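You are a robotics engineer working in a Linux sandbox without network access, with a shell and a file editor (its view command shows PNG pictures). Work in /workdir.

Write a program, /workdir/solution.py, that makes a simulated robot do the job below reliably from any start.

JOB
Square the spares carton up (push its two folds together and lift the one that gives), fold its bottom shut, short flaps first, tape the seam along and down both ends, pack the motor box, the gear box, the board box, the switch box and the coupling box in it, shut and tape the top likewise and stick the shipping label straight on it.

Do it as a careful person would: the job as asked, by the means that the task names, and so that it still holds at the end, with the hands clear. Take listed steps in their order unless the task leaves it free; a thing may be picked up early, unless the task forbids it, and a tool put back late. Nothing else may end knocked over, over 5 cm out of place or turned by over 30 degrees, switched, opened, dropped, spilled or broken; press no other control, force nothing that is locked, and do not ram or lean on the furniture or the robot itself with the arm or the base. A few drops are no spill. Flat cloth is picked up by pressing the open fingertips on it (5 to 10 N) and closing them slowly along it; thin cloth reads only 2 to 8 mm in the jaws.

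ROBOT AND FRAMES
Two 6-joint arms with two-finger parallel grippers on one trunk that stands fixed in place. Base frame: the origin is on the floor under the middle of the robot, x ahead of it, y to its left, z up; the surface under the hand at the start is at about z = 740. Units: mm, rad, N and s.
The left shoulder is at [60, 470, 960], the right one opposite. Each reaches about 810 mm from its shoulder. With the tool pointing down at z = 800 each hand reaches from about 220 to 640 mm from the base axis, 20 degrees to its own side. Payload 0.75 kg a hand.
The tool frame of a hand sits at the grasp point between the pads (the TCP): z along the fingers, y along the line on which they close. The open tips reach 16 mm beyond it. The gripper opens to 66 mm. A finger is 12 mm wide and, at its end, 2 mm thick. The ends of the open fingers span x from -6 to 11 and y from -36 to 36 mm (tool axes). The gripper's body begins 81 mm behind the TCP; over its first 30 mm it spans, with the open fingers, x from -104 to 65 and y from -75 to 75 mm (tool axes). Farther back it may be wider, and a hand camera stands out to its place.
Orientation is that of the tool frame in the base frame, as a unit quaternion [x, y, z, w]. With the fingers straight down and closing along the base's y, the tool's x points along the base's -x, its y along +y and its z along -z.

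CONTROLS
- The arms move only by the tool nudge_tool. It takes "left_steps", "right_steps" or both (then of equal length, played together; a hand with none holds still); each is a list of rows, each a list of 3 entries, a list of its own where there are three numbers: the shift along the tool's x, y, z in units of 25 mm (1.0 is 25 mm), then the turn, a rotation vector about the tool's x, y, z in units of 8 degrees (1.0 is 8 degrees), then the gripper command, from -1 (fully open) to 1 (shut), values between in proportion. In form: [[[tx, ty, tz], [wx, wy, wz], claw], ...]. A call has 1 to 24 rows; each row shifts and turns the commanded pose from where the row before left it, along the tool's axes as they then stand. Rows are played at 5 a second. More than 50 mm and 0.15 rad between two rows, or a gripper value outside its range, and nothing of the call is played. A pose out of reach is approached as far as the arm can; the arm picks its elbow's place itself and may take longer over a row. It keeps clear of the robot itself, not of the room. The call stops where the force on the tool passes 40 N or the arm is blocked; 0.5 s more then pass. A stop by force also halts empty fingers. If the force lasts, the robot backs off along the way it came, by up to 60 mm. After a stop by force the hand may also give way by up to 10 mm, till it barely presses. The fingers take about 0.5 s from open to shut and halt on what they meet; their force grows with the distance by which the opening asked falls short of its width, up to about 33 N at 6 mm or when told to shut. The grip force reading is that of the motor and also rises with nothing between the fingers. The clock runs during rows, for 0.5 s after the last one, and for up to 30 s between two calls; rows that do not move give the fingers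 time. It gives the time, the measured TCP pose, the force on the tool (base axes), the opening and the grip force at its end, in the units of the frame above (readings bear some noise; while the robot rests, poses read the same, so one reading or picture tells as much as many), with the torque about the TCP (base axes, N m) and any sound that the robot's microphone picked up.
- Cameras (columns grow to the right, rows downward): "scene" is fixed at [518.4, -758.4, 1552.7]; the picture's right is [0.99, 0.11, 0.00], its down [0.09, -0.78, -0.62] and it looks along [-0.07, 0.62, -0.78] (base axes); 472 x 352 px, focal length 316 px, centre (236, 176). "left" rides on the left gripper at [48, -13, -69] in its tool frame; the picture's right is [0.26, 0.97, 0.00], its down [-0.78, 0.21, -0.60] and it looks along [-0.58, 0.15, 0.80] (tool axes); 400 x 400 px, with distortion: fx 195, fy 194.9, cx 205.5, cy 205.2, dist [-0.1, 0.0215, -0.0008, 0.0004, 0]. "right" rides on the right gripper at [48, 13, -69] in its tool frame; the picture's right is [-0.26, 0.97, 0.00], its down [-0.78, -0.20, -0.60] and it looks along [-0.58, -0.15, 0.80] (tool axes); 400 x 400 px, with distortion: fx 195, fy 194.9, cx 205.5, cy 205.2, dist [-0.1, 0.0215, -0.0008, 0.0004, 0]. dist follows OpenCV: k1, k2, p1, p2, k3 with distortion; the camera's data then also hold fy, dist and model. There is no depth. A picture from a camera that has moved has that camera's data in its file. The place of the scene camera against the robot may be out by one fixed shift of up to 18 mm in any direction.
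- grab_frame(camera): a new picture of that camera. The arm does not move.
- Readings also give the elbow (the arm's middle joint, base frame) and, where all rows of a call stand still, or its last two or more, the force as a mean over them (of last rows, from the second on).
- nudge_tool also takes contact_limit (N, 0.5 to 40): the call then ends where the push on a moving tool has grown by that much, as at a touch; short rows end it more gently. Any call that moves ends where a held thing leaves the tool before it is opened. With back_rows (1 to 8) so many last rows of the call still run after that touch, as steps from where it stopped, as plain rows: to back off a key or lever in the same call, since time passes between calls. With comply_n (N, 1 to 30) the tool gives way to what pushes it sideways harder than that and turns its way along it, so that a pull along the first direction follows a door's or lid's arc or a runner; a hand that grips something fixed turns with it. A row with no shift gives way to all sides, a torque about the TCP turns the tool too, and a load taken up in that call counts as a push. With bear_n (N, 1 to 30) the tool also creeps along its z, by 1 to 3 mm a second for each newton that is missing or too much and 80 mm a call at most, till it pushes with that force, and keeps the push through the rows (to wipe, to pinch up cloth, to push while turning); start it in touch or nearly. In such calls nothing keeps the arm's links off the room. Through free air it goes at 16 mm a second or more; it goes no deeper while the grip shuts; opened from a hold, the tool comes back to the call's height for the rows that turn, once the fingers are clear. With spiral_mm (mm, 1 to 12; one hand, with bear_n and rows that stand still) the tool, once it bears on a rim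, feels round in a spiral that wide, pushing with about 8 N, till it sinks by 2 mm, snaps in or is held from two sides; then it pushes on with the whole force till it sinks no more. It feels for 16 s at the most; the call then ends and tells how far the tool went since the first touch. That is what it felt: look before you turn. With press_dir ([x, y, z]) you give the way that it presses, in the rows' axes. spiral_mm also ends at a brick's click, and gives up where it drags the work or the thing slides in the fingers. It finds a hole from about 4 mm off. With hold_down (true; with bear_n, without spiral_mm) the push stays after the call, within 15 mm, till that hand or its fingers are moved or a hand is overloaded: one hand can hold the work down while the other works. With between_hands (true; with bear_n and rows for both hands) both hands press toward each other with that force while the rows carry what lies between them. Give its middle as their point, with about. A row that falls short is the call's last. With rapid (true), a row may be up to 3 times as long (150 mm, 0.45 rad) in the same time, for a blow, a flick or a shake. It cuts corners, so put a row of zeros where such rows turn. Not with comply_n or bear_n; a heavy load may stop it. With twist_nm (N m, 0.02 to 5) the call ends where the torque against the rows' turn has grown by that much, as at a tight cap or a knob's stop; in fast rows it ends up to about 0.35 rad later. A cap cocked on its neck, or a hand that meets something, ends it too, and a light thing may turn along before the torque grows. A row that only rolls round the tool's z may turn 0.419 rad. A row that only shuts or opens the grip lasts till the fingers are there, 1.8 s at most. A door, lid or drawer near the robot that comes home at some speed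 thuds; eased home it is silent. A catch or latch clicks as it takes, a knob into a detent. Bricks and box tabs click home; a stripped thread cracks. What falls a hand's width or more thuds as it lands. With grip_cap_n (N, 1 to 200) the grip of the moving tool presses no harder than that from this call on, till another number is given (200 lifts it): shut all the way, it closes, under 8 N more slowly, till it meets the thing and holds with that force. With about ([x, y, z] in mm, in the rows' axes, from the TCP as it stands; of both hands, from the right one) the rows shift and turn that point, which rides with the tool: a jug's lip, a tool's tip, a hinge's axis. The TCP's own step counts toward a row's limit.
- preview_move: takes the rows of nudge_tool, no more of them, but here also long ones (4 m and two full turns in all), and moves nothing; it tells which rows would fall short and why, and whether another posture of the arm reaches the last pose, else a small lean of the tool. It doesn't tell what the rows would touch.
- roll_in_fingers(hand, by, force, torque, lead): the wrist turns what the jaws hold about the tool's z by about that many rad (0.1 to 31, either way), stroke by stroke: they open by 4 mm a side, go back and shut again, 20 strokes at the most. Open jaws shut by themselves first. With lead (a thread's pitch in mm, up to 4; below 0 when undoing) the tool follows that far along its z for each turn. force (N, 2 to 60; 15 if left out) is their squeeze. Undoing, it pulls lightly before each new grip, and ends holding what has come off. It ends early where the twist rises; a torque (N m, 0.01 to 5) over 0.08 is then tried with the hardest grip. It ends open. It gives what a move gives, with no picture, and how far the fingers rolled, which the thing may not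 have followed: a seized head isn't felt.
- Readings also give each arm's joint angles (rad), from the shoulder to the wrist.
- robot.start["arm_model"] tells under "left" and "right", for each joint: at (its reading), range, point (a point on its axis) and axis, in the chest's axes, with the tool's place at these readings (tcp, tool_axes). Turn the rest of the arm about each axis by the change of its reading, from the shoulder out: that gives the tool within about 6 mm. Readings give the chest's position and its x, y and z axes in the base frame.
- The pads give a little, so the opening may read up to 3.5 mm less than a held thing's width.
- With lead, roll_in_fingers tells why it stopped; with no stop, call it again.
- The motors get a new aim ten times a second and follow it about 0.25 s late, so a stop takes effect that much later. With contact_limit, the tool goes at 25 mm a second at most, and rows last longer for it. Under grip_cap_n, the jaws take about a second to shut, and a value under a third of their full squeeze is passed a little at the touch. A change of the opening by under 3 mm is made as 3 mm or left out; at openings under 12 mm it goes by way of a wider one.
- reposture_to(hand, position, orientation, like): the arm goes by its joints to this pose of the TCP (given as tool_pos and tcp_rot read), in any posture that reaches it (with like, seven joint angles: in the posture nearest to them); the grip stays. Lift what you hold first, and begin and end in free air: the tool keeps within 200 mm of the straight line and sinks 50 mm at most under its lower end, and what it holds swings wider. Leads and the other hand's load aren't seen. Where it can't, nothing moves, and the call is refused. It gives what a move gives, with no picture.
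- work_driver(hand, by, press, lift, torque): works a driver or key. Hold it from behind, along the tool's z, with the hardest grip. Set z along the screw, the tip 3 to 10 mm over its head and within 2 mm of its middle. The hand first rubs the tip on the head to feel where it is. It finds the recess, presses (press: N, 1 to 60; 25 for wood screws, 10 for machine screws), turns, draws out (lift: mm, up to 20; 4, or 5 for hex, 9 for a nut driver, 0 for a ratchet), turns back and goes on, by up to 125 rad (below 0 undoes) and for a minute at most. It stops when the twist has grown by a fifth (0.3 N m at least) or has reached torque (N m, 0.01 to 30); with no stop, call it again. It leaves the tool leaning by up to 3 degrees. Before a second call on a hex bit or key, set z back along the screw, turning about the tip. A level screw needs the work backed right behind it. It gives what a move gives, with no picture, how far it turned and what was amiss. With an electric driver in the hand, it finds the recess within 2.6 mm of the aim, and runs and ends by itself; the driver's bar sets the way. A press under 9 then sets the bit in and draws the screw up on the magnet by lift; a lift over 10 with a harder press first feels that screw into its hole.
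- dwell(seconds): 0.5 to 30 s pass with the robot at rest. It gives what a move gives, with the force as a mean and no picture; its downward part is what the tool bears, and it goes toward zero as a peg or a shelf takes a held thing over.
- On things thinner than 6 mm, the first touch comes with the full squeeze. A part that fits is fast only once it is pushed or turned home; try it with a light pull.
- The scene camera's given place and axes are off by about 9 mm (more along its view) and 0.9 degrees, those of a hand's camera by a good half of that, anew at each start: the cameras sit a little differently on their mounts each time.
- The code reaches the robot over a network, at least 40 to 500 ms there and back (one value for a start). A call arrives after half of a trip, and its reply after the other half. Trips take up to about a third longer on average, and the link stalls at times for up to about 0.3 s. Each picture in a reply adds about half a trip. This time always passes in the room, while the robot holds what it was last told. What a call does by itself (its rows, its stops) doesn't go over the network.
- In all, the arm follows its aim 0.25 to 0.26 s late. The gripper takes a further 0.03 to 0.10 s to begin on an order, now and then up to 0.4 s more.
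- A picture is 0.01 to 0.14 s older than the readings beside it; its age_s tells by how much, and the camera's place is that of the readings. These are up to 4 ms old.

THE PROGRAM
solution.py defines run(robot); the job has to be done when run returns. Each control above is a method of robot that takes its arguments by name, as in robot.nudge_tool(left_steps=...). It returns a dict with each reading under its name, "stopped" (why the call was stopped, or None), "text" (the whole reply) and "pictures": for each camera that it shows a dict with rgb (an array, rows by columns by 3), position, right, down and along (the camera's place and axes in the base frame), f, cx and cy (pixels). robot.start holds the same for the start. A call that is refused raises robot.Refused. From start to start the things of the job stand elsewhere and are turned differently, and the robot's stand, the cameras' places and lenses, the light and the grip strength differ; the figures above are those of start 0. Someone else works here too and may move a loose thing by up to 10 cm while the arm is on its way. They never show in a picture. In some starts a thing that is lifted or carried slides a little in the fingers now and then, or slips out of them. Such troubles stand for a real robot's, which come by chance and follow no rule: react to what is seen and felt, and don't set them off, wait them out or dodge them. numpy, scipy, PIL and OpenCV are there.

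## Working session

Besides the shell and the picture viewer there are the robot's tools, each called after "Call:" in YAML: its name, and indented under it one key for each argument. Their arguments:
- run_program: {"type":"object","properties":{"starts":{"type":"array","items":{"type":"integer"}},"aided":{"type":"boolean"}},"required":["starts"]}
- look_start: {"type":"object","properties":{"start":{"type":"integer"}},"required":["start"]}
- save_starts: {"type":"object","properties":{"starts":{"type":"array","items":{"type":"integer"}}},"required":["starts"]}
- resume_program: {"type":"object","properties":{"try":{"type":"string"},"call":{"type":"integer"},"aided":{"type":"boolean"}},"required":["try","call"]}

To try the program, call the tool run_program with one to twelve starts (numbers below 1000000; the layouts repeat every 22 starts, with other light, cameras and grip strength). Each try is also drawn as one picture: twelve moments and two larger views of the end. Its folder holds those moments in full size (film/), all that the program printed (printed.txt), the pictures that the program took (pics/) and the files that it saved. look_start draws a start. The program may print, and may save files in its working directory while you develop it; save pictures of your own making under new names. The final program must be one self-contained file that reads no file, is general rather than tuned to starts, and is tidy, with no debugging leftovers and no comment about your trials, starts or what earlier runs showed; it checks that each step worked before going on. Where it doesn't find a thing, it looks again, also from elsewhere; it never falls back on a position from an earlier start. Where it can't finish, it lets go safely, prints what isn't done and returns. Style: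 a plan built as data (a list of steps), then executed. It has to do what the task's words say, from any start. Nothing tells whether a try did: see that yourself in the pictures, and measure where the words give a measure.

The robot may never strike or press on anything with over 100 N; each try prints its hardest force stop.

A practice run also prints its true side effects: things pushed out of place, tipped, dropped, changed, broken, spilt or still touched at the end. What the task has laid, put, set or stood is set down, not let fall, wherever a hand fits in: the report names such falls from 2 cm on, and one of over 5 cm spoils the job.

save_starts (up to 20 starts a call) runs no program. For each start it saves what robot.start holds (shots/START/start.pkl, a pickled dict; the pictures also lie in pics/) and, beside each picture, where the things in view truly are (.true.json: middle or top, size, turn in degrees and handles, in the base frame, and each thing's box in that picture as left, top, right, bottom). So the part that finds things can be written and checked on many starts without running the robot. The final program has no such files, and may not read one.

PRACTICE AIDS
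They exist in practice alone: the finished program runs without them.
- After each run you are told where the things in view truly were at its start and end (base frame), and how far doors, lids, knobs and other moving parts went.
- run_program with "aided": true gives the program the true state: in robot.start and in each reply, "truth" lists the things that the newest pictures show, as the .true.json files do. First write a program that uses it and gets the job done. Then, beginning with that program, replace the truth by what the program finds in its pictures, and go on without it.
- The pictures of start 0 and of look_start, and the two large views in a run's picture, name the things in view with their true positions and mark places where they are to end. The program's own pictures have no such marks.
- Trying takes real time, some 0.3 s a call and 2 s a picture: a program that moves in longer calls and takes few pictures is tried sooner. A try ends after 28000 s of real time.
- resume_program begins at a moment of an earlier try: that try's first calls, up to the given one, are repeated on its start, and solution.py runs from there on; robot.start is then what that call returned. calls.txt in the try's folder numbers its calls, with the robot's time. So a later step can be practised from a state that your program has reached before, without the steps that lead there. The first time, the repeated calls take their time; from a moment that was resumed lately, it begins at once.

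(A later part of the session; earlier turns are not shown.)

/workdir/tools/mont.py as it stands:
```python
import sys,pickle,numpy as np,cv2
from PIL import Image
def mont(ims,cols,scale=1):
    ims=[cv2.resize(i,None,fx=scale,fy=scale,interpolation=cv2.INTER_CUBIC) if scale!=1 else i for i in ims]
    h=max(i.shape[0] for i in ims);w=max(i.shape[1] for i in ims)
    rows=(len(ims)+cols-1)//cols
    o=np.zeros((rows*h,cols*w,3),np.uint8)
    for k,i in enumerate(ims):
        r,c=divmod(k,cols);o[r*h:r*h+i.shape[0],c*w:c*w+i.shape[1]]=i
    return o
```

Call:
resume_program:
  try: "066_start0"
  call: 169
  aided: true

```text
start 0: the program ran to its end; ended at 468 s after 80 calls; force stops 0; side effects: sc carton back bottom is still touched; sc carton front bottom is still touched; picture: runs/085_start0/film.png
truly, at the start (base frame, mm): spares carton middle [420.0, -255.0, 742.0], turned -71.0 degrees; motor box middle [376.0, -40.0, 763.0], turned -94.0 degrees; spares carton inside top [378.0, -269.0, 828.0], turned -71.0 degrees; gear box middle [441.0, 102.0, 756.0], turned 21.0 degrees; board box middle [501.0, -26.0, 751.0], turned -78.0 degrees; switch box middle [379.0, 196.0, 753.0], turned 48.0 degrees; coupling box middle [593.0, -156.0, 755.0], turned 106.0 degrees; shipping label middle [557.0, 163.0, 815.0], turned -75.0 degrees; spares carton left bottom flap middle [323.0, -251.0, 749.0], turned to 0.0 degrees (shut 90.0, open 0.0); spares carton left wall middle [408.0, -221.0, 749.0], turned to 2.0 degrees (shut 90.0, open 0.0); spares carton front bottom flap middle [331.0, -286.0, 742.0], turned to 0.0 degrees (shut 90.0, open 0.0); spares carton left top flap middle [493.0, -192.0, 749.0], turned to 0.0 degrees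 (shut 90.0, open 0.0); spares carton front top flap middle [508.0, -223.0, 742.0], turned to 0.0 degrees (shut 90.0, open 0.0); spares carton back bottom flap middle [388.0, -446.0, 752.0], turned to 0.0 degrees (shut 90.0, open 0.0); spares carton back wall middle [476.0, -415.0, 752.0], turned to 178.0 degrees (shut 90.0, open 0.0); label feeder middle [582.0, 169.0, 777.0], turned -75.0 degrees
truly, at the end (base frame, mm): spares carton middle [384.0, -250.0, 876.0], turned -55.0 degrees; spares carton inside top [455.0, -200.0, 921.0], turned -55.0 degrees; gear box middle [479.0, -904.0, 756.0], turned -46.0 degrees; shipping label middle [557.0, 163.0, 815.0], turned -75.0 degrees; spares carton left bottom flap middle [411.0, -139.0, 923.0], turned to 90.0 degrees (shut 90.0, open 0.0); spares carton front bottom flap middle [420.0, -225.0, 927.0], turned to 90.3 degrees (shut 90.0, open 0.0); spares carton left wall middle [387.0, -103.0, 876.0], turned to 87.7 degrees (shut 90.0, open 0.0); spares carton back bottom flap middle [495.0, -180.0, 927.0], turned to 90.3 degrees (shut 90.0, open 0.0); spares carton right bottom flap middle [504.0, -266.0, 923.0], turned to 90.0 degrees (shut 90.0, open 0.0); spares carton back wall middle [530.0, -155.0, 876.0], turned to 92.3 degrees (shut 90.0, open 0.0); spares carton right wall middle [527.0, -302.0, 876.0], turned to 87.7 degrees (shut 90.0, open 0.0); spares carton front top flap middle [385.0, -249.0, 783.0], turned to 1.7 degrees (shut 90.0, open 0.0); spares carton right top flap middle [527.0, -303.0, 786.0], turned to 0.0 degrees (shut 90.0, open 0.0); label feeder middle [582.0, 169.0, 777.0], turned -75.0 degrees
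truly, parts that move: spares carton left bottom flap turns from 90 (shut) to 0 (open) degrees: 0 at the start, -8 to 90 on the way, 90 at the end; spares carton left wall turns from 90 (shut) to 0 (open) degrees: 2 at the start, 2 to 130 on the way, 87.7 at the end; spares carton front bottom flap turns from 90 (shut) to 0 (open) degrees: 0 at the start, -1.3 to 90.3 on the way, 90.3 at the end; spares carton left top flap turns from 90 (shut) to 0 (open) degrees: 0 at the start, -1.4 to 0 on the way, -1.2 at the end; spares carton front top flap turns from 90 (shut) to 0 (open) degrees: 0 at the start, -6 to 5.4 on the way, 1.7 at the end; spares carton back bottom flap turns from 90 (shut) to 0 (open) degrees: 0 at the start, -4.9 to 90.3 on the way, 90.3 at the end; spares carton back wall turns from 90 (shut) to 0 (open) degrees: 178 at the start, 50 to 178 on the way, 92.3 at the end; spares carton right bottom flap turns from 90 (shut) to 0 (open) degrees: -0 at the start, -0.4 to 111.6 on the way, 90 at the end
done
```

```bash
cd /workdir && dev/p 085 230 | tail -n +38
```

```text
#201 t417 fold_back_flap:1991 | r lag(6,0,11) r2 g60.8 F(0,0,-6) est(-3,0,-12) rd22
    snap 202:  [383, -249, 876] y-57.0 t90; backB -5; backW 93; leftB 59; leftW 87; rightB 78; rightW 87
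#203 t418 fold_back_flap:1991 | r lag(0,-1,-6) r1 g36.7 F(0,0,-6) est(0,0,-3) rd11
    snap 204:  [384, -249, 876] y-58.0 t90; backW 92; leftB 62; leftW 88; rightB 106; rightW 88
#205 t420 fold_back_flap:1993 | l lag(2,1,8) r1 g65.5 F(0,0,-7) est(3,-5,-10) rd19
    snap 206:  [383, -249, 876] y-58.0 t90; backW 92; leftB 83; leftW 88; rightB 106; rightW 88
#207 t423 fold_back_flap:1993 | l lag(2,1,6) r1 g61.9 F(-2,-1,-8) est(0,-3,-9) rd23
    snap 208:  [383, -249, 876] y-58.0 t90; backB 12; backW 92; leftB 84; leftW 88; rightB 106; rightW 88
#209 t426 fold_back_flap:1993 | l lag(0,-2,7) r1 g50.7 F(-5,-3,-10) est(-6,-2,-12) rd25
    snap 210:  [382, -250, 876] y-58.0 t90; backB 34; backW 92; leftB 85; leftW 88; rightB 106; rightW 88
#211 t428 fold_back_flap:1993 | l lag(-1,-3,6) r1 g36.7 F(-7,-4,-11) est(-8,-2,-12) rd31
    snap 212:  [381, -251, 876] y-58.0 t90; backB 47; backW 92; leftB 86; leftW 88; rightB 106; rightW 88
#213 t430 fold_back_flap:1993 | l lag(1,-1,3) r1 g33.9 F(-6,-4,-11) est(-9,1,-12) rd17
    snap 214:  [379, -252, 876] y-56.0 t90; backB 51; backW 92; leftB 86; leftW 88; rightB 106; rightW 88
#215 t433 fold_back_flap:1993 | l lag(2,0,5) r1 g52.4 F(-5,-3,-9) est(-4,-4,-11) rd12
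    snap 216:  [379, -252, 876] y-56.0 t90; backB 55; backW 92; leftB 86; leftW 88; rightB 106; rightW 88
#217 t435 fold_back_flap:1993 | l lag(3,4,8) r1 g62.4 F(-3,-2,-8) est(0,-8,-12) rd10
    snap 218:  [380, -252, 876] y-56.0 t90; backB 60; backW 92; frontT 5; leftB 87; rightB 106; rightW 88
#219 t437 fold_back_flap:1993 | l lag(3,5,-4) r1 g54.0 F(-2,-1,-7) est(0,-6,-7) rd17
    snap 220:  [380, -252, 876] y-56.0 t90; backB 90; backW 92; frontT 5; leftB 90; rightB 106; rightW 88
#221 t439 slide:1143 | l lag(4,5,-1) r1 g12.6 F(-2,-1,-5) est(0,-5,-6) rd18
    snap 222:  [380, -255, 876] y-55.0 t90; backB 90; backW 92; frontT 5; leftB 90; rightB 106; rightW 88
#223 t441 fold_back_flap:1995 | l lag(1,3,-2) r1 g0.0 F(0,0,-13) est(2,-4,-13) rd20
    snap 224:  [381, -255, 876] y-54.0 t90; backB 90; backW 92; frontT 4; leftB 90; rightB 106; rightW 88
#225 t442 fold_back_flap:2001 | r lag(2,1,-5) r1 g60.5 F(0,0,-6) est(-1,-1,-2) rd11
    snap 226:  [382, -254, 876] y-54.0 t90; backB 90; backW 92; frontT 3; leftB 90; rightB 104; rightW 88
#227 t444 fold_back_flap:2001 | r lag(2,0,0) r0 g60.2 F(0,0,0) est(0,0,1) rd6
    snap 228:  [382, -254, 876] y-54.0 t90; backB 90; backW 92; leftB 90; rightB 91; rightW 88
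#229 t446 fold_back_flap:2001 | r lag(2,1,2) r0 g60.2 F(0,0,0) est(-1,0,-1) rd6
    snap 230:  [382, -254, 876] y-54.0 t90; backB 90; backW 92; frontT 3; leftB 90; rightB 91; rightW 88
  #231 see [ 452.1 -194.   121.9   90. ] -> [ 457.5 -206.3  126.3   90. ] front [ 387.4 -257.9  877.5] | truth  [382, -254, 876] y-54.0 t90; backB 90; backW 92; frontT 3; leftB 90; rightB 91; rightW 88
   cpu 1 site [ 452.6 -194.1  119.6]
MARK 231
== fold the bottom shut () call 231 t446
#233 t451 fold_front_flap:2008 | r lag(1,0,3) r0 g0.0 F(0,0,0) est(2,1,-1) rd6
    snap 234:  [379, -253, 876] y-55.0 t90; backB 90; backW 92; frontT 2; leftB 90; rightB 90; rightW 88
#235 t454 fold_front_flap:2009 | r lag(2,-1,1) r0 g0.0 F(2,1,-2) est(2,2,-3) rd11
    snap 236:  [386, -249, 876] y-55.0 t90; backB 90; backW 92; frontB 11; frontT -3; leftB 90; rightB 90; rightW 88
#237 t456 fold_front_flap:2009 | r lag(0,0,1) r0 g0.0 F(1,1,-3) est(3,2,-4) rd13
    snap 238:  [394, -243, 876] y-55.0 t90; backB 90; backW 92; frontB 32; frontT -6; leftB 90; rightB 90; rightW 88
#239 t459 fold_front_flap:2009 | r lag(1,1,1) r0 g0.0 F(1,0,-4) est(1,1,-4) rd10
    snap 240:  [387, -248, 876] y-55.0 t90; backB 90; backW 92; frontB 72; leftB 90; rightB 90; rightW 88
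#241 t460 fold_front_flap:2009 | r lag(1,0,0) r0 g0.0 F(0,0,-5) est(1,0,-4) rd10
    snap 242:  [384, -250, 876] y-55.0 t90; backB 90; backW 92; frontB 90; frontT 2; leftB 90; rightB 90; rightW 88
#243 t464 fold_front_flap:2011 | l lag(0,1,-3) r1 g45.9 F(0,0,-15) est(2,-4,-14) rd26
    snap 244:  [386, -249, 876] y-55.0 t90; backB 90; backW 92; frontB 90; leftB 90; rightB 90; rightW 88
#245 t466 fold_front_flap:2012 | r lag(1,1,1) r0 g0.0 F(0,0,0) est(1,0,0) rd6
    snap 246:  [384, -250, 876] y-55.0 t90; backB 90; backW 92; frontB 90; frontT 2; leftB 90; rightB 90; rightW 88
#247 t467 fold_front_flap:2013 | r lag(-1,1,1) r0 g0.0 F(0,0,0) est(0,-1,-2) rd6
    snap 248:  [384, -250, 876] y-55.0 t90; backB 90; backW 92; frontB 90; frontT 2; leftB 90; rightB 90; rightW 88
  #249 see [ 457.5 -206.3  126.3   90. ] -> [ 460.9 -202.   125.    90. ] front [ 389.6 -251.9  877.5] | truth  [384, -250, 876] y-55.0 t90; backB 90; backW 92; frontB 90; frontT 2; leftB 90; rightB 90; rightW 88
   cpu 0 site [ 452.6 -194.1  119.6]
MARK 249
PRINT done
```

View /workdir/runs/085_start0/film.png

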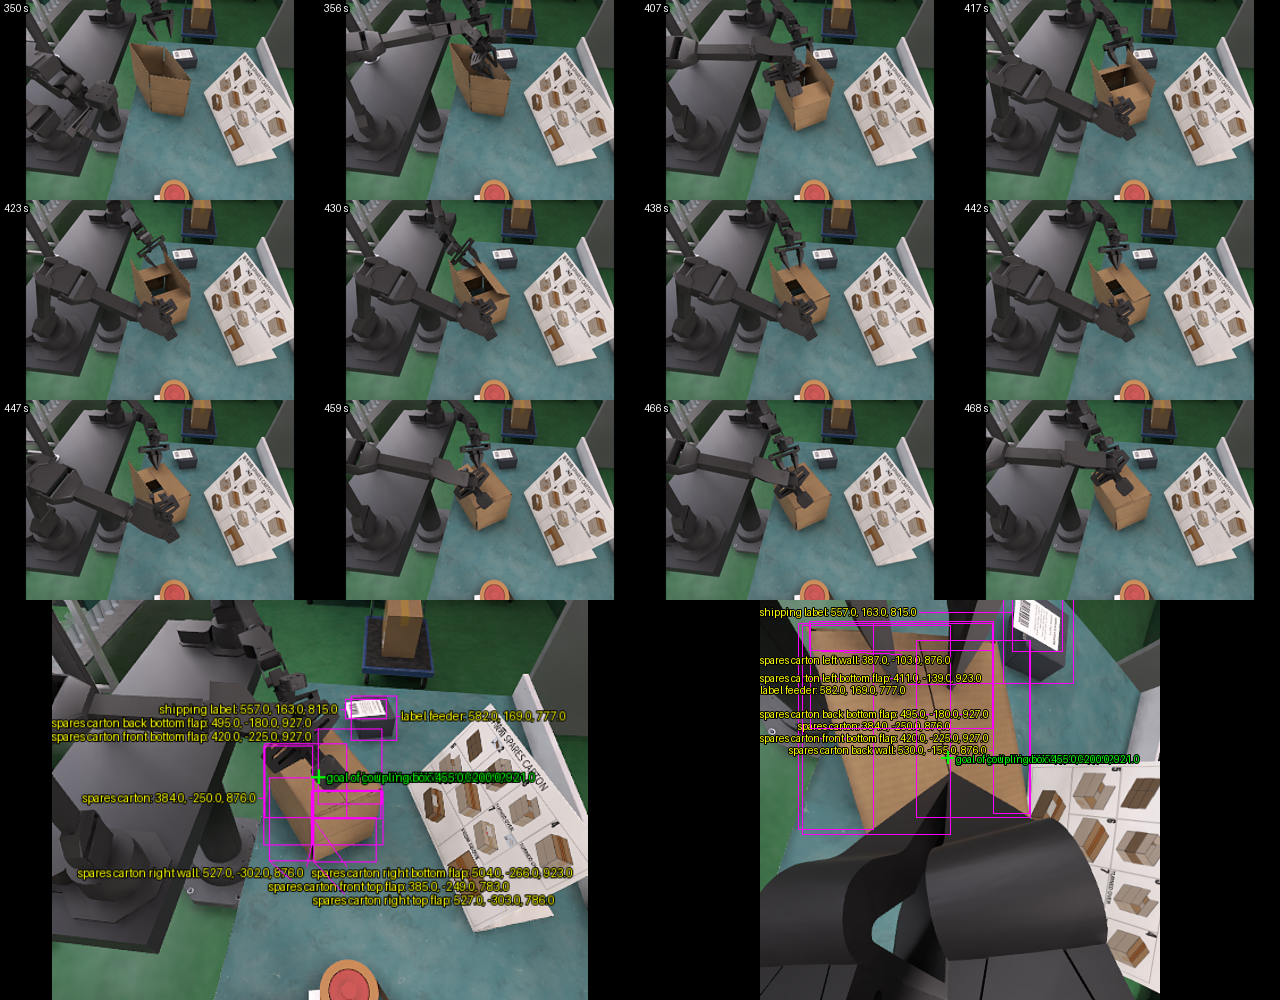

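```bash
cd /workdir && ls dev tools old 2>/dev/null | head -100; cat src/e_survey.py src/i_boxes.py
```

```text
dev:
b.py
cl.py
e1.py
e10.py
e11.py
e12.py
e13.py
e14.py
e15.py
e16.py
e17.py
e18.py
e19.py
e2.py
e20.py
e21.py
e22.py
e23.py
e24.py
e25.py
e26.py
e27.py
e28.py
e29.py
e3.py
e30.py
e31.py
e32.py
e33.py
e4.py
e40.py
e5.py
e6.py
e7.py
e8.py
e9.py
geo.py
gunlib.py
hook.py
lib.py
mk.py
mock.py
p
stand.py
starts.json
x1.py
x2.py
x3.py
x4.py
x5.py
xlib.py

tools:
cam.py
e.py
jerr.py
jerr2.py
jfit.py
k.py
kfit.py
kfit2.py
kfit3.py
m.py
mont.py
plot.py
pnp.py
pnp2.py
top.py
truth.py
v.py


# ------------------------------------------------------------------ survey

CELL = 5.0
GRID = np.stack(np.meshgrid(np.arange(150, 900, CELL), np.arange(-1200, 700, CELL),
                            indexing='ij'), axis=-1)


def top_view(views, colour, height):
    """Map of how much a colour is seen at each GRID cell, at a height over the table."""
    total, weight = np.zeros(GRID.shape[:2]), np.full(GRID.shape[:2], 0.02)
    for view in views:
        rays = vec(*GRID[0, 0], TABLE + height) - view.pose[0]
        lens = np.array([[view.focal, 0, view.middle[0]], [0, view.focal, view.middle[1]],
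                         [0, 0, 1]])
        warp = lens @ view.pose[1].T @ np.column_stack([(0, CELL, 0), (CELL, 0, 0), rays])
        shown, seen = (cv2.warpPerspective(image.astype(np.float32), warp, GRID.shape[1::-1],
                                           flags=cv2.INTER_LINEAR | cv2.WARP_INVERSE_MAP)
                       for image in (view.hidden == 0, view.colour(colour)))
        x, y = GRID[:, :1, 0] - view.pose[0][0], GRID[:1, :, 1] - view.pose[0][1]
        distance = np.sqrt(x * x + y * y + rays[2] ** 2)
        ahead = view.pose[1][0, 2] * x + view.pose[1][1, 2] * y + view.pose[1][2, 2] * rays[2] > 0
        trust = np.maximum(-rays[2] / distance - 0.25, 0) * 500 / distance * (shown > 0.99) * ahead
        total += trust * seen
        weight += trust
    return total / weight


def smooth(chart, width):
    return cv2.GaussianBlur(chart, (0, 0), width / CELL / 3)


def peak(chart):
    index = np.unravel_index(chart.argmax(), chart.shape)
    return GRID[index], chart[index]


def cells_near(blocks, distance):
    """Mask of the cells within a distance of the blocks' footprints."""
    mask = np.ones(GRID.shape[:2], np.uint8)
    for points in corners(blocks):
        cells = np.rint((points[:, :2] - GRID[0, 0]) / CELL).astype(np.int32)
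        cv2.fillConvexPoly(mask, cv2.convexHull(cells[:, ::-1].copy()), 0)
    return cv2.distanceTransform(mask, cv2.DIST_L2, 5) * CELL <= distance


def cell_value(chart, points):
    index = (np.asarray(points)[..., :2] - GRID[0, 0]) / CELL
    return map_coordinates(chart, np.moveaxis(np.atleast_2d(index), -1, 0), float, 1)


def largest_patch(mask):
    _, labels, stats, _ = cv2.connectedComponentsWithStats(mask.astype(np.uint8))
    return labels == 1 + stats[1:, cv2.CC_STAT_AREA].argmax() if mask.any() else mask


def table_depth(bare):
    """How far each cell lies inside the table's edge (below 0: outside it)."""
    patch = cv2.morphologyEx((bare > 0.55).astype(np.uint8), cv2.MORPH_OPEN, np.ones((8, 8)))
    if patch.sum() * CELL ** 2 < 1e5:
        raise Failed('the table is not in view')
    top = np.zeros(patch.shape, np.uint8)
    cv2.fillConvexPoly(top, cv2.convexHull(cv2.findNonZero(patch)), 1)
    return (cv2.distanceTransform(top, cv2.DIST_L2, 5)
            - cv2.distanceTransform(1 - top, cv2.DIST_L2, 5)) * CELL


def best_views(views, point, count):
    """The views that show a point unhidden, from nearest and from most steeply above."""
    def merit(view):
        ray = view.pose[0] - point
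        around = view.project(point + 35 * np.array([heading(a) for a in range(0, 360, 45)]))
        shown = (view.sample(view.hidden, around, 1) == 0).mean()
        return shown ** 3 * view.focal * ray[2] / (ray @ ray)
    return [view for view in sorted(views, key=merit, reverse=True)[:count] if merit(view) > 0.03]


def find_flat_carton(views):
    patch = largest_patch((top_view(views, 'card', 10) > 0.5) & (GRID[..., 0] < 720))
    if patch.sum() * CELL ** 2 < 2e4:
        raise Failed('no flat carton in view')
    guess = np.r_[GRID[patch].mean(0) + (0, WIDTH / 2), 90]
    match = locate(flat_carton, guess, (45, 45, 18), [Sight.of(view, 'card') for view in views])
    if not match.good(0.4, 40):
        raise Failed('the flat carton does not show clearly')
    return match.values


def find_gun(views, allowed):
    """The lying tape gun's x, y and yaw, or None."""
    red = top_view(views, 'red', 50) * allowed
    ring = smooth(top_view(views, 'tape', 50), 130)
    hub, strength = peak(smooth(red, 60) * ring)
    views = best_views(views, vec(*hub, TABLE + 50), 2)
    if strength < 0.03 or not views:
        return None
    yaw = max(range(0, 360, 5), key=lambda a: cell_value(
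        red, [hub - heading(a + 10)[:2] * r for r in range(80, 190, 10)]).sum())
    guess = np.r_[hub - (yawed(yaw) @ ROLL)[:2], yaw]
    match = locate(lambda v: gun_red_parts(gun_lying(*v)), guess, (10, 10, 6),
                   [Sight.of(view, 'red') for view in views])
    return match.values if match.good(0.5, 30) else None


def find_label(views, allowed):
    """The label's x, y and yaw on its feeder, or None."""
    dark = top_view(views, 'dark', 65) * allowed
    centre, strength = peak(smooth(top_view(views, 'white', FEEDER_SIZE[2]) * allowed, 70)
                            * smooth(dark, 150))
    views = best_views(views, vec(*centre, TABLE + FEEDER_SIZE[2]), 2)
    if strength < 0.03 or not views:
        return None
    match = locate(lambda v: [corners(label_block(*v))], np.r_[centre, 0], (10, 10, 20),
                   [Sight.of(view, 'white') for view in views])
    return match.values if match.good(0.5, 25) else None


def find_leaflet(views, bare, depth):
    """A block round the leaflet that stands at the back of the table, in a list."""
    white = (smooth(top_view(views, 'white', 0), 90) > 0.3) & (bare < 0.15)
    white &= (GRID[..., 0] > 550) & (depth > 100).any(0)
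    patch = largest_patch(cv2.morphologyEx(white.astype(np.uint8), cv2.MORPH_OPEN, np.ones((9, 9))))
    if patch.sum() * CELL ** 2 < 1.5e4:
        return []
    centre, size, angle = cv2.minAreaRect(GRID[patch].astype(np.float32))
    return [box_block(size + (270,), *centre, angle)]


def box_sight(view, colour):
    other = np.max([view.colour(name) for name in ('table', 'card', 'blue', 'yellow', 'green', 'red')
                    if name != colour], axis=0)
    inside = np.maximum(view.colour(colour), view.colour('pale') * (1 - other))
    inside = cv2.morphologyEx(inside, cv2.MORPH_CLOSE, np.ones((5, 5)))
    return Sight(view, inside, 1 - inside)


def find_box(name, views, allowed, any_way_up=False):
    """A box's block, or None."""
    colour, size = BOXES[name]
    chart = top_view(views, colour, size[2] * 0.8)
    chart = smooth(chart * allowed, 40) - 0.7 * smooth(chart, 150)
    chart *= ramp(smooth(top_view(views, 'table', size[2] / 2), 25), 0.7, 0.1)
    chart *= ramp(smooth(top_view(views, 'table', 0), 200), 0, 0.35)
    sizes = [size] + any_way_up * [(size[0], size[2], size[1]), (size[1], size[2], size[0])]
    for _ in range(5):
        centre, strength = peak(chart)
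        near = best_views(views, vec(*centre, TABLE + size[2]), 2)
        if strength < 0.12 or not near:
            return None
        sights, found = [box_sight(view, colour) for view in near], []
        for s in sizes:
            match = locate(lambda v: [corners(box_block(s, *v))], np.r_[centre, 0], (9, 9, 60),
                           sights)
            if match.good(0.55, 18):
                found.append((match.agreeing / match.total, box_block(s, *match.values)))
        if found:
            return max(found, key=lambda f: f[0])[1]
        chart[np.linalg.norm(GRID - centre, axis=2) < 45] = 0
    return None


# ------------------------------------------------------------ steps: boxes

UPRIGHT = (False,)


def size_of(box):
    return 2 * np.linalg.norm(box[1:], axis=1)


def frame_of(box):
    return box[0], box[1:].T * 2 / size_of(box)


def box_grips(size):
    """Tool poses in a box's frame, with the width they grip: easy and upright ones first."""
    leans = (0, 12, -12, 24, -24, 34, -34, 44, -44, 54, -54)
    for tight, lean, side, sign in itertools.product((False, True), leans, (1, 0), (1, -1)):
        if size[side] < OPEN - 3 and (size[side] > OPEN - 8) == tight:
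            jaws = np.eye(3)[side] * sign
            axes = axes_zy(cross(UP, jaws) * sin(lean) - UP * cos(lean), jaws)
            height = max(size[2] - 20, 5.5 + TIP * cos(lean) + 6 * abs(sin(lean)))
            yield (UP * (height - size[2] / 2), axes), size[side]


def onto(box, grip, gap, rise, cant=0.0):
    """Waypoints from above a box down to a grip on it; cant tips the jaws' line."""
    position, axes = compose(frame_of(box), grip)
    axes = spin(cross(axes[:, 1], UP) * np.radians(cant)) @ axes
    position = position + UP * abs(cant) * 0.35
    return [(position + UP * rise, axes, gap), (position, axes, gap)]


@dataclass
class Carry:
    """How a box is to be gripped, and where it is to be set down from how high."""
    grip: tuple
    width: float
    cant: float
    place: np.ndarray
    rise: float


def plan_carry(bench, hand, name, places, rise=60.0, leeway=6.0):
    """The most upright grip with which the box can go to the first of the places, or None."""
    box, without = bench.things[name][0], ('arm', name)
    for cants in ((0,), (10, -10)):
        grips = [(grip, width, cant) for grip, width in box_grips(size_of(box)) for cant in cants
                 if bench.ease(hand, onto(box, grip, OPEN, 70, cant), ['table'], without, UPRIGHT) > 4]
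        for (grip, width, cant), place in itertools.product(grips, places):
            way = onto(place, grip, min(OPEN, width + 12), rise)
            if bench.ease(hand, way, ['table'], without, UPRIGHT) > leeway:
                return Carry(grip, width, cant, place, rise)
    return None


def search_box(bench, name):
    """Look for a box that is not where it was, from ever more places."""
    last, views = bench.things[name][0][0], []
    for offset in (0, -170, 170, -400, 400, -650):
        target = vec(np.clip(last[0], 380, 560), np.clip(last[1] + offset, -950, 350), TABLE)
        views += [bench.peek(target), bench.look('scene')]
        if bench.see_box(name, views, 130) or bench.see_box(name, views, 900):
            return
    raise Failed(f'the {name} is not to be seen')


def take_box(bench, hand, name, carry):
    """Look at the box from just above, grip it and lift it."""
    arm, box = bench.arms[hand], bench.things[name][0]
    way = onto(box, carry.grip, OPEN, 70, carry.cant)
    bench.make_way(hand, way)
    bench.enter(hand, way, UPRIGHT)
    if not bench.see_box(name, [bench.look(hand)], 60):
        search_box(bench, name)
        raise Failed(f'the {name} was not where it had been')
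    seen = bench.things[name][0]
    seen[1:3] *= np.sign(seen[1] @ box[1])
    if np.abs(corners(seen) - corners(box)).max() > 22:
        raise Failed(f'the {name} has been moved')
    above, down = onto(seen, carry.grip, OPEN, 30, carry.cant)
    bench.move(hand, [above, down], 9)
    if norm(bench.lag(hand)) > 8:
        raise Failed(f'the fingers did not get round the {name}')
    bench.grip(hand, SHUT)
    if abs(bench.gap(hand) + 1 - carry.width) > 4.5:
        raise Failed(f'the fingers did not close on the {name}')
    size = size_of(seen)
    middle, axes = invert(carry.grip)
    ends = np.linspace(-1, 1, 3)[:, None] * axes[:, 0] * (size[0] - size[1]) / 2
    arm.hold(np.insert(middle + ends, 3, np.hypot(*size[1:]) / 2 + 2, axis=1))
    bench.shift(hand, UP * 75, 15)


def set_box_down(bench, hand, name, carry):
    arm = bench.arms[hand]
    above, down = onto(carry.place, carry.grip, SHUT, carry.rise)
    bench.things[name] = []
    try:
        bench.make_way(hand, [above, down])
        bench.enter(hand, [above, down], UPRIGHT)
        bench.settle(hand)
        bench.move(hand, [shifted(down, UP * 18)], 16)
        if abs(bench.gap(hand) + 1 - carry.width) > 5:
            raise Slipped(f'the {name} is gone from the fingers')
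    finally:
        bench.things[name] = [box_block(size_of(carry.place), *bench.pose(hand)[0][:2], 0)]
    bench.move(hand, [shifted(down, UP * -2.5)], 5)
    bench.grip(hand, min(OPEN, carry.width + 14))
    arm.hold(NOTHING)
    bench.things[name] = [carry.place]
    bench.shift(hand, UP * 30, 10)
    bench.shift(hand, UP * (carry.rise - 28), 25)


def carry_box(bench, hand, name, carry):
    take_box(bench, hand, name, carry)
    try:
        set_box_down(bench, hand, name, carry)
    except Slipped:
        back_off(bench)
        search_box(bench, name)
        raise


def free_spots(bench, name, room):
    """Bare cells, 15 mm apart, where a box has room."""
    free = (bench.depth > 55) & (smooth(bench.clear.astype(np.float32), 60) > 0.9)
    free &= ~cells_near(bench.loose([name]), room) & ~cells_near(bench.things['gun'], 88)
    return GRID[::3, ::3][free[::3, ::3]]


def parking_places(bench, name):
    """Places beyond the tape gun, nearest to the right arm first."""
    size, shoulder = size_of(bench.things[name][0]), SHOULDER['right'][:2]
    spots = [spot for spot in free_spots(bench, name, 62) if spot[1] < bench.gun[1]]
    spots.sort(key=lambda spot: norm(spot - shoulder))
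    return [box_block(size, *spot, bearing(spot - shoulder) + more)
            for spot in spots[:40] for more in (0, 180, 90, 270)]


def relay_places(bench, name):
    """Places between the arms, from which the right hand can take the box on."""
    size = size_of(bench.things[name][0])
    spots = sorted(free_spots(bench, name, 68), key=lambda spot: norm(spot - (300, 0)))
    return [box_block(size, *spot, bearing(spot - SHOULDER['right'][:2]) + more)
            for spot in spots[:30] for more in (0, 180)]


def parked(bench, name):
    return bench.things[name][0][0][1] < bench.gun[1] - 40


def park_box(bench):
    """Move one more box beyond the tape gun, by way of the left hand if need be."""
    names = sorted((name for name in BOXES if not parked(bench, name)),
                   key=lambda name: norm(bench.things[name][0][0] - SHOULDER['right']))
    for hand, name in itertools.chain(*(itertools.product([hand], names) for hand in HANDS[::-1])):
        places = (parking_places if hand == 'right' else relay_places)(bench, name)
        carry = plan_carry(bench, hand, name, places)
        if carry:
            carry_box(bench, hand, name, carry)
            if hand == 'left':
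                bench.rest(hand)
                carry = plan_carry(bench, 'right', name, parking_places(bench, name))
                if not carry:
                    raise Failed(f'the right hand cannot take the {name} on')
                carry_box(bench, 'right', name, carry)
            return
    if names:
        raise Failed('out of reach: ' + ', '.join(names))
```

```bash
cd /workdir && cat src/c_vision.py; sed -n 1,40p src/j_erect.py; grep -n "def pinch_flap" -A22 src/j_erect.py
```

```text
# ------------------------------------------------------------------ vision

class View:
    """A picture freed of lens distortion, with its camera's pose and its colour measures."""

    def __init__(self, reply, camera, shrink=1):
        picture, self.camera = reply['pictures'][camera], camera
        self.joints = {hand: joints(reply, hand) for hand in HANDS}
        self.gaps = {hand: reply[f'{hand}_finger_gap'] for hand in HANDS}
        rgb = picture['rgb'].astype(np.float32)
        self.focal, self.middle = picture['f'], vec(picture['cx'], picture['cy']) - 0.5
        self.hidden = np.zeros(rgb.shape[:2], np.uint8)
        if picture.get('dist') is not None:
            lens = np.array([[self.focal, 0, self.middle[0]], [0, picture['fy'], self.middle[1]],
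                             [0, 0, 1]])
            half = 240 // shrink
            self.focal, self.middle = self.focal / shrink, vec(half, half)
            ideal = np.array([[self.focal, 0, half], [0, self.focal, half], [0, 0, 1.0]])
            maps = cv2.initUndistortRectifyMap(lens, vec(*picture['dist']), None, ideal,
                                               (2 * half, 2 * half), cv2.CV_32FC1)
            rgb = cv2.remap(cv2.blur(rgb, (2 * shrink - 1,) * 2), *maps, cv2.INTER_LINEAR)
            self.hidden = cv2.remap(self.hidden, *maps, cv2.INTER_LINEAR, borderValue=255)
        axes = np.column_stack([picture['right'], picture['down'], picture['along']])
        self.pose = vec(*picture['position']), Rotation.from_matrix(axes).as_matrix()
        self.rgb, self.border, self.colours = rgb, self.hidden.copy(), {}
        red, green, blue = np.moveaxis(cv2.GaussianBlur(rgb, (0, 0), 0.6) + 6, 2, 0)
        self.red, self.blue, self.light = np.log(red / green), np.log(blue / green), green

    def project(self, points):
        local = (points - self.pose[0]) @ self.pose[1]
        pixels = self.middle + self.focal * local[..., :2] / np.maximum(local[..., 2:], 1)
        return np.clip(pixels, -5000, 5000)

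    def sample(self, image, pixels, outside=0.0):
        return map_coordinates(image, [pixels[..., 1], pixels[..., 0]], float, 1, cval=outside)

    def stencil(self, pieces):
        """The window that convex pieces, given by their corners, show in, and their mask in it."""
        pixels = self.project(np.vstack(pieces))
        size = self.hidden.shape[::-1]
        low = np.clip(pixels.min(0), 0, np.subtract(size, 1)).astype(int)
        high = np.clip(pixels.max(0) + 2, low + 1, size).astype(int)
        mask = np.zeros((high - low)[::-1], np.uint8)
        pixels, first = np.rint((pixels - low) * 16).astype(np.int32), 0
        for piece in pieces:
            cv2.fillConvexPoly(mask, cv2.convexHull(pixels[first:first + len(piece)]), 1, shift=4)
            first += len(piece)
        return np.s_[low[1]:high[1], low[0]:high[0]], mask

    def draw(self, pieces):
        picture = np.zeros_like(self.hidden)
        window, mask = self.stencil(pieces)
        picture[window] = mask
        return picture

    def hide_balls(self, balls, margin):
        depths = (balls[:, :3] - self.pose[0]) @ self.pose[1][:, 2]
        for pixel, depth, radius in zip(self.project(balls[:, :3]), depths, balls[:, 3] + margin):
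            if depth > radius:
                size = radius * np.hypot(self.focal, norm(pixel - self.middle)) / depth
                cv2.circle(self.hidden, (int(pixel[0]), int(pixel[1])), int(size + 1), 255, -1)

    def hide_pieces(self, pieces, margin):
        self.hidden |= 255 * cv2.dilate(self.draw(pieces), np.ones((2 * margin + 1,) * 2))

    def colour(self, name):
        """How much each pixel has the named colour, from 0 to 1."""
        if name not in self.colours:
            self.colours[name] = self.measure(name)
        return self.colours[name]

    def measure(self, name):
        red, blue = self.red, self.blue
        if name == 'brown':
            return ramp(red - blue, 0.14, 0.3) * ramp(red, -0.02, 0.08) * ramp(blue, -0.04, -0.14)
        if name == 'card':
            return self.colour('brown') * ramp(red - blue, 1.0, 0.85)
        if name == 'tape':
            return ramp(red - blue, 0.75, 0.9) * ramp(red, 0.2, 0.3) * ramp(blue, -0.3, -0.4)
        if name == 'yellow':
            return ramp(blue, -0.15, -0.3) * ramp(red, -0.12, -0.04) * ramp(red + blue / 3, 0.07, 0)
        if name == 'red':
            return ramp(red, 0.16, 0.32) * ramp(red + 2 * blue, -0.05, 0.1)
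        teal = (red < -0.18) & (np.abs(blue - 0.02) < 0.14) & (self.hidden == 0)
        tint, level = (np.median(blue[teal]), np.median(self.light[teal])) if teal.any() else (0, 150)
        if name == 'table':
            return ramp(red, -0.08, -0.17) * ramp(np.abs(blue - tint), 0.15, 0.08)
        if name == 'blue':
            return ramp(blue - tint, 0.08, 0.17) * ramp(blue - red, 0.2, 0.35)
        if name == 'green':
            return ramp(blue - tint, -0.07, -0.15) * ramp(red, -0.1, -0.2)
        if name == 'dark':
            return ramp(self.light / level, 0.75, 0.55) * ramp(np.hypot(red, blue), 0.35, 0.25)
        plain = ramp(np.hypot(red, blue), 0.22, 0.12)
        if name == 'pale':
            return plain * ramp(self.light / level, 0.4, 0.55)
        return plain * ramp(self.light / level, 0.85, 1.1)


@dataclass
class Sight:
    """A view with the evidence, pixel by pixel, for a thing and for its surroundings."""
    view: View
    inside: np.ndarray
    outside: np.ndarray

    @classmethod
    def of(cls, view, colour):
        inside = view.colour(colour)
        return cls(view, inside, 1 - inside)

    def __post_init__(self):
        self.evidence = ((self.inside - self.outside) * (self.view.hidden == 0)).astype(np.float32)

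    def cover(self, pieces):
        """Pixels of the thing that the pieces cover, less those of its surroundings."""
        window, mask = self.view.stencil(pieces)
        return float((self.evidence[window] * mask).sum())

    def outline(self, pieces):
        """Points on the silhouette, as weights of the pieces' corners, and their normals."""
        view, first, weights, normals = self.view, 0, [], []
        pixels = view.project(np.vstack(pieces))
        for piece in pieces:
            flat = pixels[first:first + len(piece)].astype(np.float32)
            hull = cv2.convexHull(flat, returnPoints=False)[:, 0] + first
            first += len(piece)
            for i, j in zip(hull, np.roll(hull, -1)):
                edge = pixels[j] - pixels[i]
                count = int(min(norm(edge) / 3 + 0.5, 150))
                if count:
                    rows = np.zeros((count, len(pixels)))
                    rows[:, j] = (np.arange(count) + 0.5) / count
                    rows[:, i] = 1 - rows[:, j]
                    weights.append(rows)
                    normals.append(np.tile(unit([edge[1], -edge[0]]), (count, 1)))
        if not weights:
            return np.zeros((0, len(pixels))), np.zeros((0, 2))
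        weights, normals = np.vstack(weights), np.vstack(normals)
        points = weights @ pixels
        free = view.sample(view.draw(pieces), points + 2 * normals, 1) < 0.1
        for step in (-3, 3):
            free &= view.sample(view.hidden, points + step * normals, 1) == 0
        return weights[free], normals[free]

    def trace(self, pieces, reach):
        """Outline points with the picture's edge within reach pixels, and the count of all."""
        view = self.view
        weights, normals = self.outline(pieces)
        points = weights @ view.project(np.vstack(pieces))
        steps = np.arange(-reach - 3, reach + 3.1, 0.5)
        lines = points[:, None] + steps[:, None] * normals[:, None]
        seen = view.sample(view.hidden, lines, 1) == 0
        inside, outside = (uniform_filter1d(view.sample(image, lines) * seen, 5)
                           for image in (self.inside, self.outside))
        merit = np.minimum(inside[:, 2:-10], outside[:, 10:-2])
        merit = np.minimum(merit, 0.8) + 0.2 * (inside[:, 4:-8] + outside[:, 8:-4])
        best = (merit - 0.3 * np.abs(steps[6:-6]) / reach).argmax(1)
        found = merit[np.arange(len(best)), best] > 0.7
        points = (points + steps[6 + best][:, None] * normals)[found]
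        weights, normals, total = weights[found], normals[found], len(found)
        lines = points[:, None] + np.arange(-3, 3.1, 0.5)[:, None] * normals[:, None]
        colours = np.stack([view.sample(view.rgb[..., c], lines) for c in range(3)], -1)
        colours -= 0.85 * colours.mean(-1, keepdims=True)
        inner, outer = colours[:, :2].mean(1), colours[:, -2:].mean(1)
        contrast = (inner - outer) / (((inner - outer) ** 2).sum(1, keepdims=True) + 1)
        share = np.einsum('nsc,nc->ns', colours[:, 2:-2] - outer[:, None], contrast)
        offsets = np.clip(share, 0, 1).sum(1) * 0.5 - 2.25
        return weights, normals, (points * normals).sum(1) + offsets, total


@dataclass
class Match:
    """Fitted values, with their information matrix and the outline points that agree."""
    values: np.ndarray
    information: np.ndarray
    agreeing: int
    total: int

    def good(self, share, count):
        return self.agreeing >= max(count, share * self.total)


def search(shape, guess, spread, sights, rounds=12, crowd=48):
    """Values near guess at which shape(values) covers most of the thing and least else."""
    random = np.random.default_rng(0)
    mean, scatter = np.zeros(len(guess)), np.eye(len(guess))
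    for _ in range(rounds):
        tries = random.multivariate_normal(mean, scatter, crowd)
        shapes = [shape(guess + z * spread) for z in tries]
        merit = [sum(sight.cover(pieces) for sight in sights) - 2 * z @ z
                 for pieces, z in zip(shapes, tries)]
        best = tries[np.argsort(merit)[-crowd // 6:]]
        scatter = 0.3 * scatter + 0.7 * (best - mean).T @ (best - mean) / len(best)
        mean = best.mean(0)
    return guess + mean * spread


def fit(shape, guess, spread, sights, reaches=(8, 4, 3, 2)):
    """Move the silhouette of shape(values) onto the edges in the pictures."""
    guess, spread = vec(*guess), vec(*spread)
    z = np.zeros(len(guess))
    for reach in reaches:
        traces = [sight.trace(shape(guess + z * spread), reach) for sight in sights]

        def errors(at):
            points = np.vstack(shape(guess + at * spread))
            return np.concatenate([(weights @ sight.view.project(points) * normals).sum(1) - aims
                                   for sight, (weights, normals, aims, _) in zip(sights, traces)])

        for scale in (reach, reach / 2, reach / 4, reach / 5):
            error = errors(z)
            slope = np.column_stack([(errors(z + dz) - error) * 1e3
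                                     for dz in np.eye(len(z)) / 1e3])
            trusted = slope.T / (1 + (error / scale) ** 2)
            z = z - np.linalg.solve(trusted @ slope + np.eye(len(z)), trusted @ error + z)
    return Match(guess + z * spread, trusted @ slope / np.outer(spread, spread),
                 int((np.abs(errors(z)) < 1.2).sum()), sum(trace[3] for trace in traces))


def locate(shape, guess, spread, sights):
    rough = search(shape, vec(*guess), vec(*spread), sights)
    return fit(shape, rough, spread, sights)


# ------------------------------------------------ steps: squaring the carton

def lying_place(carton):
    return vec(*carton.wall('front')[0][:2], carton.yaw)


def see_lying(bench, free_hands=HANDS, doubt=(8, 8, 3, 8)):
    """Find the lying carton anew; gives by how much it is off where it was thought to be."""
    before = lying_place(bench.carton)
    bench.see_carton(lambda v: Carton.lying(*v[:3], max(v[3], FLAT_OPENING)),
                     (*before, bench.carton.opening), doubt, free_hands)
    return norm((lying_place(bench.carton) - before) * (1, 1, 4))


def squaring_ways(carton):
    """Each hand's waypoints to close in on the two folds, squeeze them and raise the right one."""
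    left, yaw = carton.axes[:, 0], carton.yaw
    origin = vec(*lying_place(carton)[:2], TABLE)

    def stop(clear, above, force, dip=50):
        axes = axes_zy(heading(yaw + 180, dip), left)
        point = origin + left * (LENGTH / 2 + BOARD + clear) + UP * above
        return point - axes[:, 2] * TIP, axes, SHUT, -left * force - UP * min(force, 3)

    def lift(opening, clear, above, force):
        axes = axes_zy(heading(yaw + 180, 86), left)
        fold = LENGTH / 2 + 3 + WIDTH * cos(opening)
        point = origin - left * (fold + clear) + UP * (max(WIDTH * sin(opening) - 4, 3) + above)
        return point - axes[:, 2] * TIP, axes, SHUT, left * force

    first = carton.opening
    openings = [first] + [a for a in (14, 25, 35, 50, 60, 70, 80, 91) if a > first + 4]
    forces = np.interp(openings, (14, 25, 35, 50, 70), (18, 13, 7, 3.5, 1.3))
    return {'left': [stop(14, 70, 0), stop(14, 12, 0), stop(11, -1, 0), stop(2, -1, 0.5)]
            + [stop(0, -1, force / 2, 50 - a / 20) for a, force in zip(openings, forces)],
            'right': [lift(first, 14, 70, 0), lift(first, 14, 12, 0), lift(first, 12, 0, 0),
                      lift(first, 2, 0, 0)]
            + [lift(a, 0, 0, force) for a, force in zip(openings, forces)]}
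179:def pinch_flap(bench, hand, grip):
180-    bench.move(hand, [grip], 15)
181-    bench.grip(hand, SHUT)
182-    if not 1 < bench.gap(hand) < 6.5:
183-        raise Failed('the fingers did not get the flap')
184-
185-
186-def stand_carton(bench):
187-    """Take the squared tube by a flap and stand it on the site, its bottom flaps up."""
188-    way, left = standing_way(bench, bench.carton)[0], bench.carton.axes[:, 0]
189-    bench.enter('left', way)
190-    pinch_flap(bench, 'left', way[1])
191-    bench.shift('right', UP * 20 - left * 35)
192-    bench.shift('right', UP * 40 - left * 50)
193-    bench.rest('right')
194-    bench.move('left', way[2:-1], 20, 0.08)
195-    bench.move('left', [pushing(way[-1], -UP * 2)], 6)
196-    bench.put_carton(Carton.standing(*bench.site).opened(58))
197-    if bench.gap('left') < 1:
198-        raise Slipped('the carton is gone from the fingers')
199-    bench.move('left', [drawn_back(way[-1], 0, OPEN)] * 2 + [drawn_back(way[-1], 90, OPEN)], 15)
200-    see_standing(bench)
201-
```

```bash
cd /workdir && cat dev/gunlib.py | head -120; grep -l -i "gun" dev/e*.py dev/x*.py; ls runs | tail -50 | tr '\n' ' '; ls notes* NOTES* 2>/dev/null
```

```text
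TILT=np.radians(36)
MG=frame([np.sin(TILT),0,-np.cos(TILT)],[0,1,0]);PG=V(-48,-17,-3)   # tool in gun frame
ROLLER=V(141.5,-50.5,0)
def gunG(P,psi):
    a,s=np.radians([P,psi]);d=V(np.cos(a),np.sin(a),0);gx=-(d*np.cos(s)+Z*np.sin(s));gy=-d*np.sin(s)+Z*np.cos(s)
    return np.column_stack([gx,gy,np.cross(gx,gy)])
def gun(p,P,psi):
    "tool pose for roller centre at p, pull azimuth P, handle elevation psi"
    G=gunG(P,psi);return V(*p)+G@(PG-ROLLER),G@MG
def gtruth(x,B):
    t=x.fresh.get('red tape gun')
    if not t: print('  no gun in view');return
    c,hd=V(*t['centre']),V(*t['handles'][0]);v=hd-c
    psi=np.degrees(np.arctan2(v[2],v@B.d))+10.4;G=gunG(B.P,psi);r=c+G@ROLLER-V(0,0,0);r=r-B.l*(v@B.l)*1.5-B.c
    print('  gun roller u %.0f b %.0f z %.0f psi %.1f yaw %s tilt %s'%(r@B.d,r@B.l,r[2],psi,t['yaw'],t['tilt']))
    for k,t in x.fresh.items():
        if not any(w in k for w in('spares','box','label','leaflet','gun')): print('  ',t)
dev/e10.py
dev/e2.py
dev/e23.py
dev/e24.py
dev/e25.py
dev/e26.py
dev/e27.py
dev/e28.py
dev/e29.py
dev/e3.py
dev/e30.py
dev/e31.py
dev/e32.py
dev/e33.py
dev/e40.py
dev/e9.py
059_start1 060_start1 061_start1 062_start1 063_start0 063_start10 063_start12 063_start15 063_start16 063_start2 063_start21 063_start5 064_start0 064_start10 064_start12 064_start15 064_start16 064_start2 064_start4 064_start5 065_start10 065_start12 065_start24 066_start0 066_start10 066_start12 066_start15 066_start16 066_start2 066_start21 066_start4 067_start0 068_start0 069_start0 070_start0 071_start0 072_start0 073_start0 074_start0 075_start0 076_start0 077_start0 078_start0 079_start0 080_start0 081_start0 082_start0 083_start0 084_start0 085_start0 NOTES.md
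```

```bash
cd /workdir && cat dev/lib.py; cat dev/p; cat tools/v.py; cat src/h_prepare.py
```

```text
"loads src/*.py into one namespace for offline tests"
import glob,sys,json,os,pickle,time
sys.path[:0]=['/workdir/tools']
for _f in sorted(glob.glob('/workdir/src/*.py')): exec(compile(open(_f).read(),_f,'exec'),globals())
from PIL import Image
from mont import mont
np.set_printoptions(precision=1,suppress=True,linewidth=200)
def loadpic(path):
    path=path.replace('.png','').replace('.json','');d=json.load(open(path+'.json'));d['rgb']=np.array(Image.open(path+'.png').convert('RGB'));return d
def oldview(path,cam):
    p=loadpic(path);return View({**p['read'],'pictures':{cam:p}},cam)
def save(ims,cols,name='a'): Image.fromarray(mont([np.clip(i if i.ndim==3 else np.dstack([i]*3),0,255).astype(np.uint8) for i in ims],cols)).save(f'/workdir/v/{name}.png')
def show(view,pieces=(),s=1,col=(255,0,255),im=None):
    if im is None:
        im=view.rgb*(1-.35*(view.hidden>0))[...,None];im=cv2.resize(np.clip(im,0,255).astype(np.uint8),None,fx=s,fy=s,interpolation=cv2.INTER_CUBIC)
    for p in pieces: cv2.polylines(im,[cv2.convexHull(np.rint(((view.project(p)+.5)*s-.5)*16).astype(np.int32))],True,col,1,cv2.LINE_AA,4)
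    return im
def chart(b,extra=(),s=2):
    "top view of a bench: robot at the bottom"
    im=np.dstack([b.clear*60,(b.depth>0)*70+b.clear*60,b.clear*90]).astype(np.uint8);im=cv2.resize(im,None,fx=s,fy=s,interpolation=cv2.INTER_NEAREST)
    px=lambda c:((c[:,:2]-GRID[0,0])/CELL*s)[:,::-1].astype(np.int32)
    for B,col in((b.loose(),(255,255,0)),(list(extra),(255,0,255))):
        for c in (corners(B) if B else []): cv2.polylines(im,[cv2.convexHull(px(c))],True,col,1)
    for h in HANDS: cv2.circle(im,tuple(map(int,px(SHOULDER[h][None])[0])),int(585/CELL*s),(255,255,255),1)
    return im[::-1,::-1][:,40*s:]
def rundir(r): return sorted(glob.glob(f'/workdir/runs/{r}*'))[-1] if not os.path.isdir(f'/workdir/runs/{r}') else f'/workdir/runs/{r}'
def restore(b,state):
    st=dict(state);b.truth=st.pop('truth',None)
    b.calibration.__dict__.update(st.pop('calibration'))
    for h,a in st.pop('arms').items(): b.arms[h].__dict__.update(a)
    c=st.pop('carton');b.carton=c and Carton(**c);b.__dict__.update(st);return b
def loadstate(r,call=10**9):
    "bench as it was at the last step's end up to that call"
    d=rundir(r);f=[x for x in sorted(glob.glob(d+'/state*.pkl')) if int(x[-8:-4])<=call][-1]
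    class R: start=pickle.load(open('/workdir/shots/0/start.pkl','rb'))
    return restore(Bench(R),pickle.load(open(f,'rb')))
def runviews(r,b,lo=0,hi=10**9):
    out=[];rd={}
    for n,x in readings(r).items():
        rd={**rd,**x}
        for cam,p in rd['pictures'].items():
            if lo<=n<=hi:
                v=b.calibration.place(View({**rd,'pictures':{cam:{**p,'rgb':cv2.imdecode(p['rgb'],1)}}},cam));v.n=n;out.append(v)
    return out
def readings(r):
    f=rundir(r)+'/readings.pkl';return pickle.load(open(f,'rb')) if os.path.exists(f) else {}
#!/bin/bash
d=$(ls -d /workdir/runs/${1}* | tail -1); echo $d; grep -v '^STATE' $d/log.txt | cut -c1-${2:-260}
import sys;sys.path.insert(0,'/workdir/dev')
from lib import *
r=sys.argv[1];ns=list(map(int,sys.argv[4:]));R=readings(r);s=float(sys.argv[3]);ims=[]
for n in ns:
    for c,p in R[n]['pictures'].items():
        im=cv2.imdecode(p['rgb'],1);im=cv2.resize(im,None,fx=s,fy=s,interpolation=cv2.INTER_CUBIC)
        cv2.putText(im,f'{n} {c}',(4,16),0,.55,(255,255,0),1);ims.append(im)
save(ims,int(sys.argv[2]))


# ------------------------------------------------------ steps: preparation

def varied_postures(bench, hand, target, count):
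    """Postures that all show the target to the hand's camera, yet differ in every joint."""
    toward, choices = bearing(SHOULDER[hand] - target), []
    for attempt in range(3000):
        if len(choices) > 80:
            break
        yaw, dip, distance, roll = bench.random.uniform((-75, 35, 290, -2.2),
                                                        (75, 80, 480 + attempt / 10, 2.2))
        point = looking(hand, target + heading(toward + yaw, -dip) * distance, target, roll)
        path, slack = bench.path_through(hand, [point], [bench.random.random() < 0.4])
        if slack > 30 and bench.room(hand, path, OPEN).min() > 35:
            choices.append(path[0])
    if not choices:
        raise Failed(f'the {hand} camera cannot get near the carton')
    chosen = [bench.arms[hand].aim]
    for _ in range(count):
        def merit(q):
            differences = np.abs(np.array(chosen) - q) * vec(2, 1, 1, 1, 1.5, 0.8)
            novelty = np.linalg.norm(differences[1:], axis=1).min(initial=1.8)
            return novelty - 0.5 * np.abs(q - chosen[-1]).max()
        chosen.append(max(choices, key=merit))
    return chosen[1:]


def calibrate(bench):
    """Learn the errors of the joints and cameras from several views of the flat carton."""
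    for hand in HANDS:
        bench.rest(hand)
    try:
        flat = find_flat_carton([bench.look('scene')])
    except Failed:
        flat = find_flat_carton([bench.peek(vec(450, -330, TABLE), 350), bench.look('scene')])
        bench.rest('right')
    bench.put_carton(Carton.lying(*flat, FLAT_OPENING))
    views = []
    for hand in HANDS:
        for q in varied_postures(bench, hand, bench.carton.centre, 5):
            bench.travel(hand, q, OPEN)
            views.append(bench.look(hand))
        bench.rest(hand)
    views.append(bench.look('scene'))
    if norm((find_flat_carton(views[-1:]) - flat) * (1, 1, 3)) > 8:
        raise Failed('the carton was moved meanwhile')
    calibration = copy.copy(bench.calibration)
    flat = calibration.solve(views, flat)
    for hand, arm in bench.arms.items():
        arm.aim = arm.aim + calibration.offset[hand] - bench.calibration.offset[hand]
    bench.calibration = calibration
    bench.put_carton(Carton.lying(*flat, FLAT_OPENING))


def survey(bench):
    """Find the table's edges, the tape gun, the label and the boxes."""
    y, views = bench.carton.centre[1], [bench.look('scene')]
    targets = {'right': [(450, y - 560), (520, y - 250)], 'left': [(560, y + 250), (480, 170)]}
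    for spread in (0, 90):
        for hand, places in targets.items():
            for place in places:
                target = vec(*(place + bench.random.uniform(-spread, spread, 2)), TABLE)
                views.append(bench.peek(target, hand=hand))
            bench.rest(hand)
        missing = take_stock(bench, views)
        if not missing:
            del bench.things['unseen']
            return
    raise Failed('not found: ' + ', '.join(missing))


def take_stock(bench, views):
    """Enter what the views show into the bench; gives the names of what they do not show."""
    for name in ('gun', 'feeder', *BOXES):
        bench.things.pop(name, None)
    bare = top_view(views, 'table', 0)
    bench.depth = table_depth(bare)
    bench.things['leaflet'] = find_leaflet(views, bare, bench.depth)
    gun = find_gun(views, bench.depth > 0)
    if gun is not None:
        bench.put_gun(gun)
    label = find_label(views, (bench.depth > 10) & ~cells_near(bench.loose(), 0))
    if label is not None:
        bench.put_label(label)
    for name in BOXES:
        bench.see_box(name, views, 0)
    bench.clear = (bench.depth > 0) & ((smooth(bare, 30) > 0.5) | cells_near(bench.loose(), 45))
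    return [name for name in ('gun', 'feeder', *BOXES) if name not in bench.things]
```

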